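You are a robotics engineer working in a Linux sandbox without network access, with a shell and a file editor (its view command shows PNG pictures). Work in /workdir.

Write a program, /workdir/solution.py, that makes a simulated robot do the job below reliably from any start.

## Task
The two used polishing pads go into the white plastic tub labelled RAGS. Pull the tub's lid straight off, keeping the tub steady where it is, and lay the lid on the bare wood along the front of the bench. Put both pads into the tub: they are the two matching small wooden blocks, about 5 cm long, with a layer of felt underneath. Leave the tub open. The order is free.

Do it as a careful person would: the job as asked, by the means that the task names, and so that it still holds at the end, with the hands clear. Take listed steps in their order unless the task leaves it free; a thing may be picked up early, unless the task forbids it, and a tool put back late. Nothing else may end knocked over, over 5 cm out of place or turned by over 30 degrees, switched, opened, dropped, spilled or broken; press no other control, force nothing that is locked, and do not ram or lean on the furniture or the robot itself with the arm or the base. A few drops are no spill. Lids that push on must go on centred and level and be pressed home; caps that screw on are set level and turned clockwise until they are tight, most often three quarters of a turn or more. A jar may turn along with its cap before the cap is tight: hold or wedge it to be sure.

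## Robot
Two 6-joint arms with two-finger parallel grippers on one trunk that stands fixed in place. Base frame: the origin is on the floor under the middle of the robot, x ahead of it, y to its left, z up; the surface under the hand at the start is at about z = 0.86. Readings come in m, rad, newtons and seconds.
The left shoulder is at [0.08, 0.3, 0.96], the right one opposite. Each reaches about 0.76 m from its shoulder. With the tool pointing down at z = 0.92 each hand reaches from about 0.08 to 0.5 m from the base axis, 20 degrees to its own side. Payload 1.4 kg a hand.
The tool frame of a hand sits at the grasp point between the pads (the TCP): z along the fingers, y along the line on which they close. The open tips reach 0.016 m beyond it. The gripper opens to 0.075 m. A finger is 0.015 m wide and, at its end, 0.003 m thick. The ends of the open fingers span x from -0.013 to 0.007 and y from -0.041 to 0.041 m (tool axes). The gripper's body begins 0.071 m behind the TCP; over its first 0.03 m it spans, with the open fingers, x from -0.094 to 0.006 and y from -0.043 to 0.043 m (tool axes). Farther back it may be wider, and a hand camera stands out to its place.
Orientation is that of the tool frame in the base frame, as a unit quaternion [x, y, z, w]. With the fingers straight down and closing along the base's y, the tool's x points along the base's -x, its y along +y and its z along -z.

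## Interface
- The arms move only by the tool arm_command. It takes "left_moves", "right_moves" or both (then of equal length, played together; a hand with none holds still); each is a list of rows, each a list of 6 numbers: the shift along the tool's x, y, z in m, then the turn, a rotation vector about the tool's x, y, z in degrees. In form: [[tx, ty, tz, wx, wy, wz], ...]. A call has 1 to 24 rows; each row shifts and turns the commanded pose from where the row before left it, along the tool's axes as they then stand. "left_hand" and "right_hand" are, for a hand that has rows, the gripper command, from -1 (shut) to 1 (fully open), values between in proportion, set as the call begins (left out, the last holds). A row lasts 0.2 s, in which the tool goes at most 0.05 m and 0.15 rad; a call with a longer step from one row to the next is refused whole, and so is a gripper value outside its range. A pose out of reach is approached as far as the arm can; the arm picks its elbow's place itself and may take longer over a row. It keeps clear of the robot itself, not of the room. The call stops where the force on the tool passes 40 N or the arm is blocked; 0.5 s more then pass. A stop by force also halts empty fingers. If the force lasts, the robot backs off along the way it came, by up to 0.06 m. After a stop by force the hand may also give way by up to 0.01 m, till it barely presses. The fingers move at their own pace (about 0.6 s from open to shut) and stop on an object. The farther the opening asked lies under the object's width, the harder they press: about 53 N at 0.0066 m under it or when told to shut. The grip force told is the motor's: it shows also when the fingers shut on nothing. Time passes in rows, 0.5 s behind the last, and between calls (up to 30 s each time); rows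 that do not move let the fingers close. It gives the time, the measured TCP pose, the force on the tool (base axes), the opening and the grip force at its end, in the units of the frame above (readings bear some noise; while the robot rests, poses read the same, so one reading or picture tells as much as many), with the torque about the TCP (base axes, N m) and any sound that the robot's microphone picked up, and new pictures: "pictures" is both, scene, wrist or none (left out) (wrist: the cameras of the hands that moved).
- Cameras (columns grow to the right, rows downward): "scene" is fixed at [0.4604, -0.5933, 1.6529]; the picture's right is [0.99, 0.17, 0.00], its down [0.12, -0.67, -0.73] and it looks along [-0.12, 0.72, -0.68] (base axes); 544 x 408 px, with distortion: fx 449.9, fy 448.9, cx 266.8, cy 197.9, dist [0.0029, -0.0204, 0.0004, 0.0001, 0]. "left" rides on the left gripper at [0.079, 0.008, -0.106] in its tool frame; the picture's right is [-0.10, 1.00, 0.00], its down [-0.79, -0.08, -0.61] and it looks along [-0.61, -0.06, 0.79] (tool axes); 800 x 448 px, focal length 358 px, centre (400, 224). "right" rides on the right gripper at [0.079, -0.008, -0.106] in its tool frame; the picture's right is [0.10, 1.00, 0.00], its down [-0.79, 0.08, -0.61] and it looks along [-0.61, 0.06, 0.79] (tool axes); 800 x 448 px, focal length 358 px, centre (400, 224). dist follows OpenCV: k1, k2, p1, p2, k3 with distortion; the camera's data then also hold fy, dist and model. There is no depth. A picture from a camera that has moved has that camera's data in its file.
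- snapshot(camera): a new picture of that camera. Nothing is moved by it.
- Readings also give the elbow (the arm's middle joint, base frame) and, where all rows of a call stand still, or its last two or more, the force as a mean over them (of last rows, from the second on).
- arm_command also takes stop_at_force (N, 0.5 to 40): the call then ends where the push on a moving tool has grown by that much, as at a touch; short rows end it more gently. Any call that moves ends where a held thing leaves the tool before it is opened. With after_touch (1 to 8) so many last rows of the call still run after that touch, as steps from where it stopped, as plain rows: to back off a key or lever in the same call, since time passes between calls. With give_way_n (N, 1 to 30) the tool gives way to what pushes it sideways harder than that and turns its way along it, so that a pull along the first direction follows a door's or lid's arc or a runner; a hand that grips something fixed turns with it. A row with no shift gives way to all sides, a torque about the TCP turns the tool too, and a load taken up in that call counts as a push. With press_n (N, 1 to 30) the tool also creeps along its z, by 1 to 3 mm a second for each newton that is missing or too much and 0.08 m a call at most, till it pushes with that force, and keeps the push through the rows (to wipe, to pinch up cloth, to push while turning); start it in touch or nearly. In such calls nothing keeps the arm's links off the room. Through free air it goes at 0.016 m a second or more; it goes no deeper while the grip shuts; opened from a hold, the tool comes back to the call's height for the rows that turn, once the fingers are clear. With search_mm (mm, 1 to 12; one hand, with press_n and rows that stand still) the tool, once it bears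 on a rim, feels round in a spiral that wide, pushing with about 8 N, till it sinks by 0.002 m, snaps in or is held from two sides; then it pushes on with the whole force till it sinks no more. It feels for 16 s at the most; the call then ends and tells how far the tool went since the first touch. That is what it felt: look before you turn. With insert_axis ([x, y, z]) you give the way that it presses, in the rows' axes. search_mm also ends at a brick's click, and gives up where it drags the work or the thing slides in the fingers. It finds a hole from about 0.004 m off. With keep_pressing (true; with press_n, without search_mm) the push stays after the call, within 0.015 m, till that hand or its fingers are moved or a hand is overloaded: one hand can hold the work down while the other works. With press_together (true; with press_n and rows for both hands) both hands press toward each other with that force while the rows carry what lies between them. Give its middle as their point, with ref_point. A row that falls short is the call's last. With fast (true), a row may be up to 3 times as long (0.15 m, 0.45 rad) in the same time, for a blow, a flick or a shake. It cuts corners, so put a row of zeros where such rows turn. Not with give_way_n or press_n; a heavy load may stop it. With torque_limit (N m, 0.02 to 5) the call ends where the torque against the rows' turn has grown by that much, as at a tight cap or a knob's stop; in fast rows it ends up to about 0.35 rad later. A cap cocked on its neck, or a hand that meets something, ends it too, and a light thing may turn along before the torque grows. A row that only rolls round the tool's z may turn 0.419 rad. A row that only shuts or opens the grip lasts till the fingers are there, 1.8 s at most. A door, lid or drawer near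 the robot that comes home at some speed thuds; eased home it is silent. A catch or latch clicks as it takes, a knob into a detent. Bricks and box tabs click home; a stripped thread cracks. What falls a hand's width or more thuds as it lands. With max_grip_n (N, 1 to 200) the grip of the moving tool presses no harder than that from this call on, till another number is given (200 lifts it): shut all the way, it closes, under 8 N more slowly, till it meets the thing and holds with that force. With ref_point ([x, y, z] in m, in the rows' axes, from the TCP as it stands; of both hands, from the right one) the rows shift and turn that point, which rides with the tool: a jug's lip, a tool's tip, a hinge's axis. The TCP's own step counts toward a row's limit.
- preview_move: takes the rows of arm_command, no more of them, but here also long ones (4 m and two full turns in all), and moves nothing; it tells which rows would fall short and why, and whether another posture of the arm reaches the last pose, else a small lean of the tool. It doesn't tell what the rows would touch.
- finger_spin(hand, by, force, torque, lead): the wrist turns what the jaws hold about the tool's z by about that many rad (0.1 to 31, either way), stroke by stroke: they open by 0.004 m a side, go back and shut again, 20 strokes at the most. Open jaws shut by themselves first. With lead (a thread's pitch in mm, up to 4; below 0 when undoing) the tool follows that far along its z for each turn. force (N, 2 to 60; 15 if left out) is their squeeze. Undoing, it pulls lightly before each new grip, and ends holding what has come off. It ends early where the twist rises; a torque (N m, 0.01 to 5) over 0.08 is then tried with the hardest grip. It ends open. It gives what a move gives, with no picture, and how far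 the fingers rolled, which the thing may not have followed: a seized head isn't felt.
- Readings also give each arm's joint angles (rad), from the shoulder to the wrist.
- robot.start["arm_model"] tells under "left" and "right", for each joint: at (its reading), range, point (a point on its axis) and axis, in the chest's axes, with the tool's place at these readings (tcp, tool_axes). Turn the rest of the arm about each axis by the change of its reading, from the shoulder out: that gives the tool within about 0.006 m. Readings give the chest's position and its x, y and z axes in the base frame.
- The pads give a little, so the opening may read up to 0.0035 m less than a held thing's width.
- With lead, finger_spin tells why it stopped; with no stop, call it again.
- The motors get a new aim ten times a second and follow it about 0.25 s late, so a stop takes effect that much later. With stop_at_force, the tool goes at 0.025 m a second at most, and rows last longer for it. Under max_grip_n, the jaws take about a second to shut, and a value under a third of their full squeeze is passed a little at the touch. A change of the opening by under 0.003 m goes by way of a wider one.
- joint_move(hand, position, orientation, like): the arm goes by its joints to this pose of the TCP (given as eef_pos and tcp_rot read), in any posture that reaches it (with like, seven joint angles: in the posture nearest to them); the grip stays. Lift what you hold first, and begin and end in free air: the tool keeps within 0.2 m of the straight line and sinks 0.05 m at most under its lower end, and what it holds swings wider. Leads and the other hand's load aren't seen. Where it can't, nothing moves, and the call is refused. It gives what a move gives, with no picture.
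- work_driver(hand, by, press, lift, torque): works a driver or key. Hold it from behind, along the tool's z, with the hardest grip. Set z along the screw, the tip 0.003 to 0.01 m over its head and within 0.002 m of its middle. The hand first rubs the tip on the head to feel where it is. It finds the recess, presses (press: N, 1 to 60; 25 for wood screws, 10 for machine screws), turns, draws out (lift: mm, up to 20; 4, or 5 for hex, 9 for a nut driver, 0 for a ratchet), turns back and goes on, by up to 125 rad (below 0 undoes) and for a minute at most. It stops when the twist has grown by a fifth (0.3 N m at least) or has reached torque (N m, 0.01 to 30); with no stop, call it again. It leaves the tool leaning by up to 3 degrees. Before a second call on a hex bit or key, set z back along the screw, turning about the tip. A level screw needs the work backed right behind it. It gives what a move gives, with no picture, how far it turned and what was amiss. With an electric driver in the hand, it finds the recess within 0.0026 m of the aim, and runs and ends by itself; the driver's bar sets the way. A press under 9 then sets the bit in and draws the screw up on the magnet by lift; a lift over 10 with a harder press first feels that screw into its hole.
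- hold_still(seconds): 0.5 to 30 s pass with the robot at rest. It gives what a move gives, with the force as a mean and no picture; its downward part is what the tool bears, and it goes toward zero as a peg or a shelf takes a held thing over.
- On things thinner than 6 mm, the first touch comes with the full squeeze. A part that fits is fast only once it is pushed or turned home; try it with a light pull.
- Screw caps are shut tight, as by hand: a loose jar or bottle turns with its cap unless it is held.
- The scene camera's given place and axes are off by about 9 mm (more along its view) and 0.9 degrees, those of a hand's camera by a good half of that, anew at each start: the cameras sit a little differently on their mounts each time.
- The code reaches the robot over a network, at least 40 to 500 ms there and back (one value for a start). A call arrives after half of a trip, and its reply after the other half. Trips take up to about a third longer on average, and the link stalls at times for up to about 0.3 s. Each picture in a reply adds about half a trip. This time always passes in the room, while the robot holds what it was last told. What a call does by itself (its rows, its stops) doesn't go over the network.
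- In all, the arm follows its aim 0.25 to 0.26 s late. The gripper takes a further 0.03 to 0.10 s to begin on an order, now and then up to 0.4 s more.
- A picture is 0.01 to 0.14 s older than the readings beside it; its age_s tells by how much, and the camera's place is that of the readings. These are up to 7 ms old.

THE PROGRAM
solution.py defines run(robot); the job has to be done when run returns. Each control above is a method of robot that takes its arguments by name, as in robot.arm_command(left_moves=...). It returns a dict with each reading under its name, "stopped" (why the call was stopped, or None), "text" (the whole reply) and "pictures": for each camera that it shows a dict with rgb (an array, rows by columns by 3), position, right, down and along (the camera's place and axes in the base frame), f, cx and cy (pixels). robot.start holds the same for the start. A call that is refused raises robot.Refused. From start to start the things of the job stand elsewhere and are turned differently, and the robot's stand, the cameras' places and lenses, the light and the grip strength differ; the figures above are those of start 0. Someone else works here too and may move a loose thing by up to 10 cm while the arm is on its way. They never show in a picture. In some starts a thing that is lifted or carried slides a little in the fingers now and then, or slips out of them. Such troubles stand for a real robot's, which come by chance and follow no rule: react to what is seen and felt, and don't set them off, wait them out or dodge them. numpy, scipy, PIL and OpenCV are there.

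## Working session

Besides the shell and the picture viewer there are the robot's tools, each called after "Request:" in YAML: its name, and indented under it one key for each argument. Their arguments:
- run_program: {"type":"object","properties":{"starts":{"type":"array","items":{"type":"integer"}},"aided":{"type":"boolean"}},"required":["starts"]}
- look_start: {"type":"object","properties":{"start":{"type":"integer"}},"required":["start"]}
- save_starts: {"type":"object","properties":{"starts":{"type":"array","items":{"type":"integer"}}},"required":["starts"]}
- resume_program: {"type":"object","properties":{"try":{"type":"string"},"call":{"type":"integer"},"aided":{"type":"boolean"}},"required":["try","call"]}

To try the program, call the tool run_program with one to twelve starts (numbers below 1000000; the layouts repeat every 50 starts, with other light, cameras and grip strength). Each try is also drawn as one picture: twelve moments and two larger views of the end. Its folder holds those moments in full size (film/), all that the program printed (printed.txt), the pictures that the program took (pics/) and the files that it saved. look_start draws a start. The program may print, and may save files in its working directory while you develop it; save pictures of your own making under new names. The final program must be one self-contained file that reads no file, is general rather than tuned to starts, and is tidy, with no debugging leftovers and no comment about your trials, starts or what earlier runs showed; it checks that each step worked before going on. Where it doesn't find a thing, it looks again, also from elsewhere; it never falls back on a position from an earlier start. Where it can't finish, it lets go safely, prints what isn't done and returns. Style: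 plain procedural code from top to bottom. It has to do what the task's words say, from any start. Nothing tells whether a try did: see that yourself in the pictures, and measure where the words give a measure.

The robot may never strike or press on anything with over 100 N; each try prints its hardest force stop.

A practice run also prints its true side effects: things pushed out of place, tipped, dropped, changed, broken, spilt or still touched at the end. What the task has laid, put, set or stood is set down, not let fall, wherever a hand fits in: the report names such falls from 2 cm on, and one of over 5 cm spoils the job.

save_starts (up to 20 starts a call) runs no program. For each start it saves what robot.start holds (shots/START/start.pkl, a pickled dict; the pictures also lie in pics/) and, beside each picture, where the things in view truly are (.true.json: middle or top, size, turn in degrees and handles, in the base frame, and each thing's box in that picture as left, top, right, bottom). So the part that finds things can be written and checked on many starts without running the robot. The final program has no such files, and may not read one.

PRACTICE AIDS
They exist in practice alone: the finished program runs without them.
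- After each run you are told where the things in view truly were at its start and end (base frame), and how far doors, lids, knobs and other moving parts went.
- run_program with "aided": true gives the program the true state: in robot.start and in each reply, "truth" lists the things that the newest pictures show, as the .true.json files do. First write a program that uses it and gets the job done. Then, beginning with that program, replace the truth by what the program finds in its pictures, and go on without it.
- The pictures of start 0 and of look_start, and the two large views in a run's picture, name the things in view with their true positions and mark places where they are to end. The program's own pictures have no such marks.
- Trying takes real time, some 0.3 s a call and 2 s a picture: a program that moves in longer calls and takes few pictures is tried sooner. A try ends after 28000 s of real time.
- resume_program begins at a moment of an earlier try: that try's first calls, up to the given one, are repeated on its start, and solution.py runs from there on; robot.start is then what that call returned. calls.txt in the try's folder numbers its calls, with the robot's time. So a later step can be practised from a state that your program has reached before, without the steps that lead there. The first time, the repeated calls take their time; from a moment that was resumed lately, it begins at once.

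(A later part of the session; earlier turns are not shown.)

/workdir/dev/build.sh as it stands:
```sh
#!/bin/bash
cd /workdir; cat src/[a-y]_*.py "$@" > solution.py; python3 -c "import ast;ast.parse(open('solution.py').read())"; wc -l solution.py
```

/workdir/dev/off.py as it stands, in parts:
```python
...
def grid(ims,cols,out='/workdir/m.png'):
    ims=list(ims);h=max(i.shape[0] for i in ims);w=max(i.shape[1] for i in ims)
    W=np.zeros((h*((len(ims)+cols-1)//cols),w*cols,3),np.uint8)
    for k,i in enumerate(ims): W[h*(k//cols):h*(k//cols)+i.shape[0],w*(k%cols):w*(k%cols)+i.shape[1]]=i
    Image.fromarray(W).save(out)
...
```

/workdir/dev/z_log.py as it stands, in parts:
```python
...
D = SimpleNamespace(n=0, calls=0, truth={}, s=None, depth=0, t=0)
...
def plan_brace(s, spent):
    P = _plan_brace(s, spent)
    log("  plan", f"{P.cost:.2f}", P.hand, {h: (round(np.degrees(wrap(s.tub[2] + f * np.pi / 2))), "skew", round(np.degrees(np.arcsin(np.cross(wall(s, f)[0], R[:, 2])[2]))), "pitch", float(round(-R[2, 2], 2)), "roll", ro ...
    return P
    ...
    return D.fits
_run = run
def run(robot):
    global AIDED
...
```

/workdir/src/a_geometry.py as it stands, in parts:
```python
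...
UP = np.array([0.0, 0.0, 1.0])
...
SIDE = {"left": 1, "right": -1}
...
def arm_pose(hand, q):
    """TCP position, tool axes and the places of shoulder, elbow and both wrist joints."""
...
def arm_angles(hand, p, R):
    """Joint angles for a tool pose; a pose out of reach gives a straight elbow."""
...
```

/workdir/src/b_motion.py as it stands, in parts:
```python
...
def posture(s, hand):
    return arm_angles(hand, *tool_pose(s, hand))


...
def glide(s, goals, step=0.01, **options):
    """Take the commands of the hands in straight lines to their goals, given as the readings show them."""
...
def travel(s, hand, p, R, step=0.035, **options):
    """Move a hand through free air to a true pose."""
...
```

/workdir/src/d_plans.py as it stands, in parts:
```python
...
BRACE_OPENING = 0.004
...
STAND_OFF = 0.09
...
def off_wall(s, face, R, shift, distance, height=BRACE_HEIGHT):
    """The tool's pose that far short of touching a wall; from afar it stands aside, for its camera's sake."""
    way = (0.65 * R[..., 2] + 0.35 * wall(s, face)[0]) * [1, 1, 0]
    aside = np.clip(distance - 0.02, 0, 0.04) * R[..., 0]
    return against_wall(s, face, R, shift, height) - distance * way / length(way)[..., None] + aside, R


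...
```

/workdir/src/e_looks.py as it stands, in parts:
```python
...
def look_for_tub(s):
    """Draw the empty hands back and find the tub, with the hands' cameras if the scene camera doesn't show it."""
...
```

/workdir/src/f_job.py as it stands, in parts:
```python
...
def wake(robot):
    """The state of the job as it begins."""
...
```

```bash
cd /workdir; python3 - <<'EOF'
p='dev/z_log.py'; t=open(p).read()
t=t.replace('''_run = run
''','''_play = play
def play(s, paths, rest=1, openings=None):
    before = {h: (arm_angles(h, *s.aim[h]), posture(s, h)) for h in SIDE}
    _play(s, paths, rest, openings)
    with open("moves.txt", "a") as f:
        for h in SIDE:
            print(D.calls, D.stage or "-", h, len(paths[h][0]) if h in paths else 0, rest, *np.r_[before[h][0], before[h][1], arm_angles(h, *s.aim[h]), posture(s, h)].round(5), file=f)
_run = run
''',1)
open(p,'w').write(t)
EOF
cat > dev/z_exp3.py <<'EOF'


# ======== experiment: friction
def _run(robot):
    s = wake(robot)
    glide(s, {hand: (s.aim[hand][0] + 0.025 * UP, s.aim[hand][1]) for hand in SIDE}, rest=0)
    look_for_tub(s)
    plan = plan_brace(s, s.spent)
    for hand, hold in plan.holds.items():
        travel(s, hand, *off_wall(s, *hold, STAND_OFF), rest=2, openings={hand: BRACE_OPENING})
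    q0 = {h: arm_angles(h, *s.aim[h]) for h in SIDE}
    D.stage = "ramp"
    for k in list(range(1, 9)) + list(range(7, -9, -1)) + list(range(-7, 1)):
        glide(s, {h: arm_pose(h, q0[h] + k * np.array([0.003, 0.006, -0.008, 0.004, 0.004, 0.004]))[:2] for h in SIDE})
    D.stage = "steps"
    for k in (6, 0, -6, 0, 2, -2, 2, 0):
        glide(s, {h: arm_pose(h, q0[h] + k * np.array([0.003, 0.006, -0.008, 0.004, 0.004, 0.004]))[:2] for h in SIDE})
EOF
dev/build.sh dev/z_log.py dev/z_exp3.py
```

```text
1416 solution.py
```

Request:
run_program:
  starts: [11,8]
  aided: true

```text
start 11: the program ran to its end; ended at 59 s after 48 calls; force stops 0; side effects: none; picture: runs/035_start11/film.png
truly, at the start (base frame, m): white tub middle [0.479, 0.171, 0.935], turned 177.0 degrees; felt oil pad middle [0.483, -0.108, 0.874], turned -80.0 degrees; felt wax pad middle [0.484, -0.21, 0.874], turned 122.0 degrees; white tub lid middle [0.479, 0.171, 1.014], turned 177.0 degrees; guitar bridge middle [0.645, -0.215, 0.869], turned -10.0 degrees; pickup screw middle [0.638, -0.115, 0.869], turned -77.0 degrees; green buffing compound bar middle [0.703, -0.268, 0.871], turned -84.0 degrees; steel screw dish middle [0.645, -0.115, 0.872], turned -90.0 degrees; pickup screw middle [0.649, -0.118, 0.869], turned -109.0 degrees; practice fingerboard middle [0.695, 0.465, 0.875], turned -90.0 degrees; gold guitar middle [0.8, -0.301, 0.926], turned -90.0 degrees
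truly, at the end (base frame, m): white tub middle [0.479, 0.171, 0.935], turned 177.0 degrees; felt oil pad middle [0.483, -0.108, 0.874], turned -80.0 degrees; felt wax pad middle [0.484, -0.21, 0.874], turned 122.0 degrees; white tub lid middle [0.479, 0.171, 1.014], turned 177.0 degrees; pickup screw middle [0.638, -0.115, 0.869], turned -77.0 degrees; steel screw dish middle [0.645, -0.115, 0.872], turned -90.0 degrees; pickup screw middle [0.649, -0.118, 0.869], turned -109.0 degrees; oil dish middle [0.645, 0.18, 0.874], turned -90.0 degrees; sanding block middle [0.665, 0.27, 0.878], turned -2.0 degrees; bone nut blank middle [0.685, 0.095, 0.866], turned -82.0 degrees; guitar bridge middle [0.645, -0.215, 0.869], turned -10.0 degrees; practice fingerboard middle [0.695, 0.465, 0.875], turned -90.0 degrees; fret hammer middle [0.725, 0.375, 0.87], turned 0.0 degrees; green buffing compound bar middle [0.703, -0.268, 0.871], turned -84.0 degrees

start 8: the program ran to its end; ended at 57 s after 47 calls; force stops 0; side effects: none; picture: runs/035_start8/film.png
truly, at the start (base frame, m): white tub middle [0.539, 0.138, 0.935], turned -141.0 degrees; felt oil pad middle [0.551, -0.169, 0.874], turned -137.0 degrees; felt wax pad middle [0.477, -0.147, 0.874], turned 161.0 degrees; white tub lid middle [0.539, 0.138, 1.014], turned -141.0 degrees; oil dish middle [0.695, 0.23, 0.874], turned -90.0 degrees; sanding block middle [0.715, 0.32, 0.878], turned -2.0 degrees; guitar bridge middle [0.695, -0.165, 0.869], turned -10.0 degrees; bone nut blank middle [0.735, 0.145, 0.866], turned -82.0 degrees; steel screw dish middle [0.695, -0.065, 0.872], turned -90.0 degrees; practice fingerboard middle [0.745, 0.515, 0.875], turned -90.0 degrees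; D tuning key middle [0.799, 0.215, 0.905], turned to -0.0 degrees (shut 0.0, open 360.0); fret hammer middle [0.775, 0.425, 0.87], turned 0.0 degrees; A tuning key middle [0.799, 0.18, 0.914], turned to -0.0 degrees (shut 0.0, open 360.0); low E tuning key middle [0.799, 0.145, 0.922], turned to -0.0 degrees (shut 0.0, open 360.0); old toothbrush middle [0.765, -0.07, 0.871], turned -88.0 degrees
truly, at the end (base frame, m): white tub middle [0.539, 0.138, 0.935], turned -141.0 degrees; felt oil pad middle [0.551, -0.169, 0.874], turned -137.0 degrees; felt wax pad middle [0.477, -0.147, 0.874], turned 161.0 degrees; white tub lid middle [0.539, 0.138, 1.014], turned -141.0 degrees; oil dish middle [0.695, 0.23, 0.874], turned -90.0 degrees; sanding block middle [0.715, 0.32, 0.878], turned -2.0 degrees; bone nut blank middle [0.735, 0.145, 0.866], turned -82.0 degrees; D tuning key middle [0.799, 0.215, 0.905], turned to -0.0 degrees (shut 0.0, open 360.0); A tuning key middle [0.799, 0.18, 0.914], turned to -0.0 degrees (shut 0.0, open 360.0); low E tuning key middle [0.799, 0.145, 0.922], turned to -0.0 degrees (shut 0.0, open 360.0); steel screw dish middle [0.695, -0.065, 0.872], turned -90.0 degrees; fret hammer middle [0.775, 0.425, 0.87], turned 0.0 degrees; practice fingerboard middle [0.745, 0.515, 0.875], turned -90.0 degrees; guitar bridge middle [0.695, -0.165, 0.869], turned -10.0 degrees; G tuning key middle [0.899, 0.215, 0.906], turned to 0.0 degrees (shut 0.0, open 360.0); B tuning key middle [0.899, 0.18, 0.914], turned to 0.0 degrees (shut 0.0, open 360.0)
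truly, parts that move: D tuning key turns from 0 (shut) to 360 (open) degrees: -0 at the start, -0 to -0 on the way, -0 at the end; A tuning key turns from 0 (shut) to 360 (open) degrees: -0 at the start, -0 to -0 on the way, -0 at the end; low E tuning key turns from 0 (shut) to 360 (open) degrees: -0 at the start, -0 to -0 on the way, -0 at the end; G tuning key turns from 0 (shut) to 360 (open) degrees: 0 at the start, 0 to 0 on the way, 0 at the end; B tuning key turns from 0 (shut) to 360 (open) degrees: 0 at the start, 0 to 0 on the way, 0 at the end
```

```bash
cd /workdir; cat > dev/t29.py <<'EOF'
import numpy as np, matplotlib; matplotlib.use('Agg'); import matplotlib.pyplot as plt
fig,ax=plt.subplots(4,6,figsize=(17,10))
for i,(r,h) in enumerate([(r,h) for r in ('035_start11','035_start8') for h in ('left','right')]):
    L=[l.split() for l in open(f'runs/{r}/moves.txt')]
    for st,c in (('ramp','b.-'),('steps','ro-')):
        A=np.array([list(map(float,l[5:])) for l in L if l[2]==h and l[1]==st])
        if st=='ramp': q0=A[0,:6]
        for j in range(6): ax[i,j].plot(np.r_[A[0,j],A[:,12+j]]-q0[j],np.r_[A[0,6+j],A[:,18+j]]-q0[j],c,ms=4,lw=.7); ax[i,j].axline((0,0),slope=1,c='k',lw=.5); ax[i,j].grid(True); ax[i,j].set_title(f'{r[4:]} {h} j{j} q={q0[j]:.2f}',fontsize=9); ax[i,j].tick_params(labelsize=7)
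plt.tight_layout(); plt.savefig('m.png',dpi=85)
EOF
python3 dev/t29.py
```

```text
Traceback (most recent call last):
  File "/workdir/dev/t29.py", line 1, in <module>
    import numpy as np, matplotlib; matplotlib.use('Agg'); import matplotlib.pyplot as plt
    ^^^^^^^^^^^^^^^^^^^^^^^^^^^^^^
ModuleNotFoundError: No module named 'matplotlib'
```

```bash
cd /workdir; cat > dev/t29.py <<'EOF'
import numpy as np, cv2
W=np.full((4*240,6*240,3),255,np.uint8)
for i,(r,h) in enumerate([(r,h) for r in ('035_start11','035_start8') for h in ('left','right')]):
    L=[l.split() for l in open(f'runs/{r}/moves.txt')]
    for st,c in (('ramp',(255,0,0)),('steps',(0,0,255))):
        A=np.array([list(map(float,l[5:])) for l in L if l[2]==h and l[1]==st])
        if st=='ramp': q0=A[0,:6]
        for j in range(6):
            R=[0.03,0.055,0.07,0.04,0.04,0.04][j]
            P=lambda x,y:(int(j*240+120+x/R*115),int(i*240+120-y/0.04*115))
            if st=='ramp':
                for g in np.arange(-0.04,0.041,0.01): cv2.line(W,P(-R,g),P(R,g),(0,0,0) if abs(g)<1e-6 else (210,210,210))
                cv2.putText(W,f'{r[9:]} {h} j{j} q={q0[j]:.2f}',P(-R,0.035),0,0.45,(0,0,0))
            x=np.r_[A[0,j],A[:,12+j]]; y=x-np.r_[A[0,6+j],A[:,18+j]]; pts=[P(a-q0[j],b) for a,b in zip(x,y)]
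            for a,b in zip(pts,pts[1:]): cv2.line(W,a,b,c) if st=='ramp' else None; cv2.circle(W,b,2 if st=='ramp' else 3,c,-1)
cv2.imwrite('m.png',W)
EOF
python3 dev/t29.py
```

```text
(no output)
```

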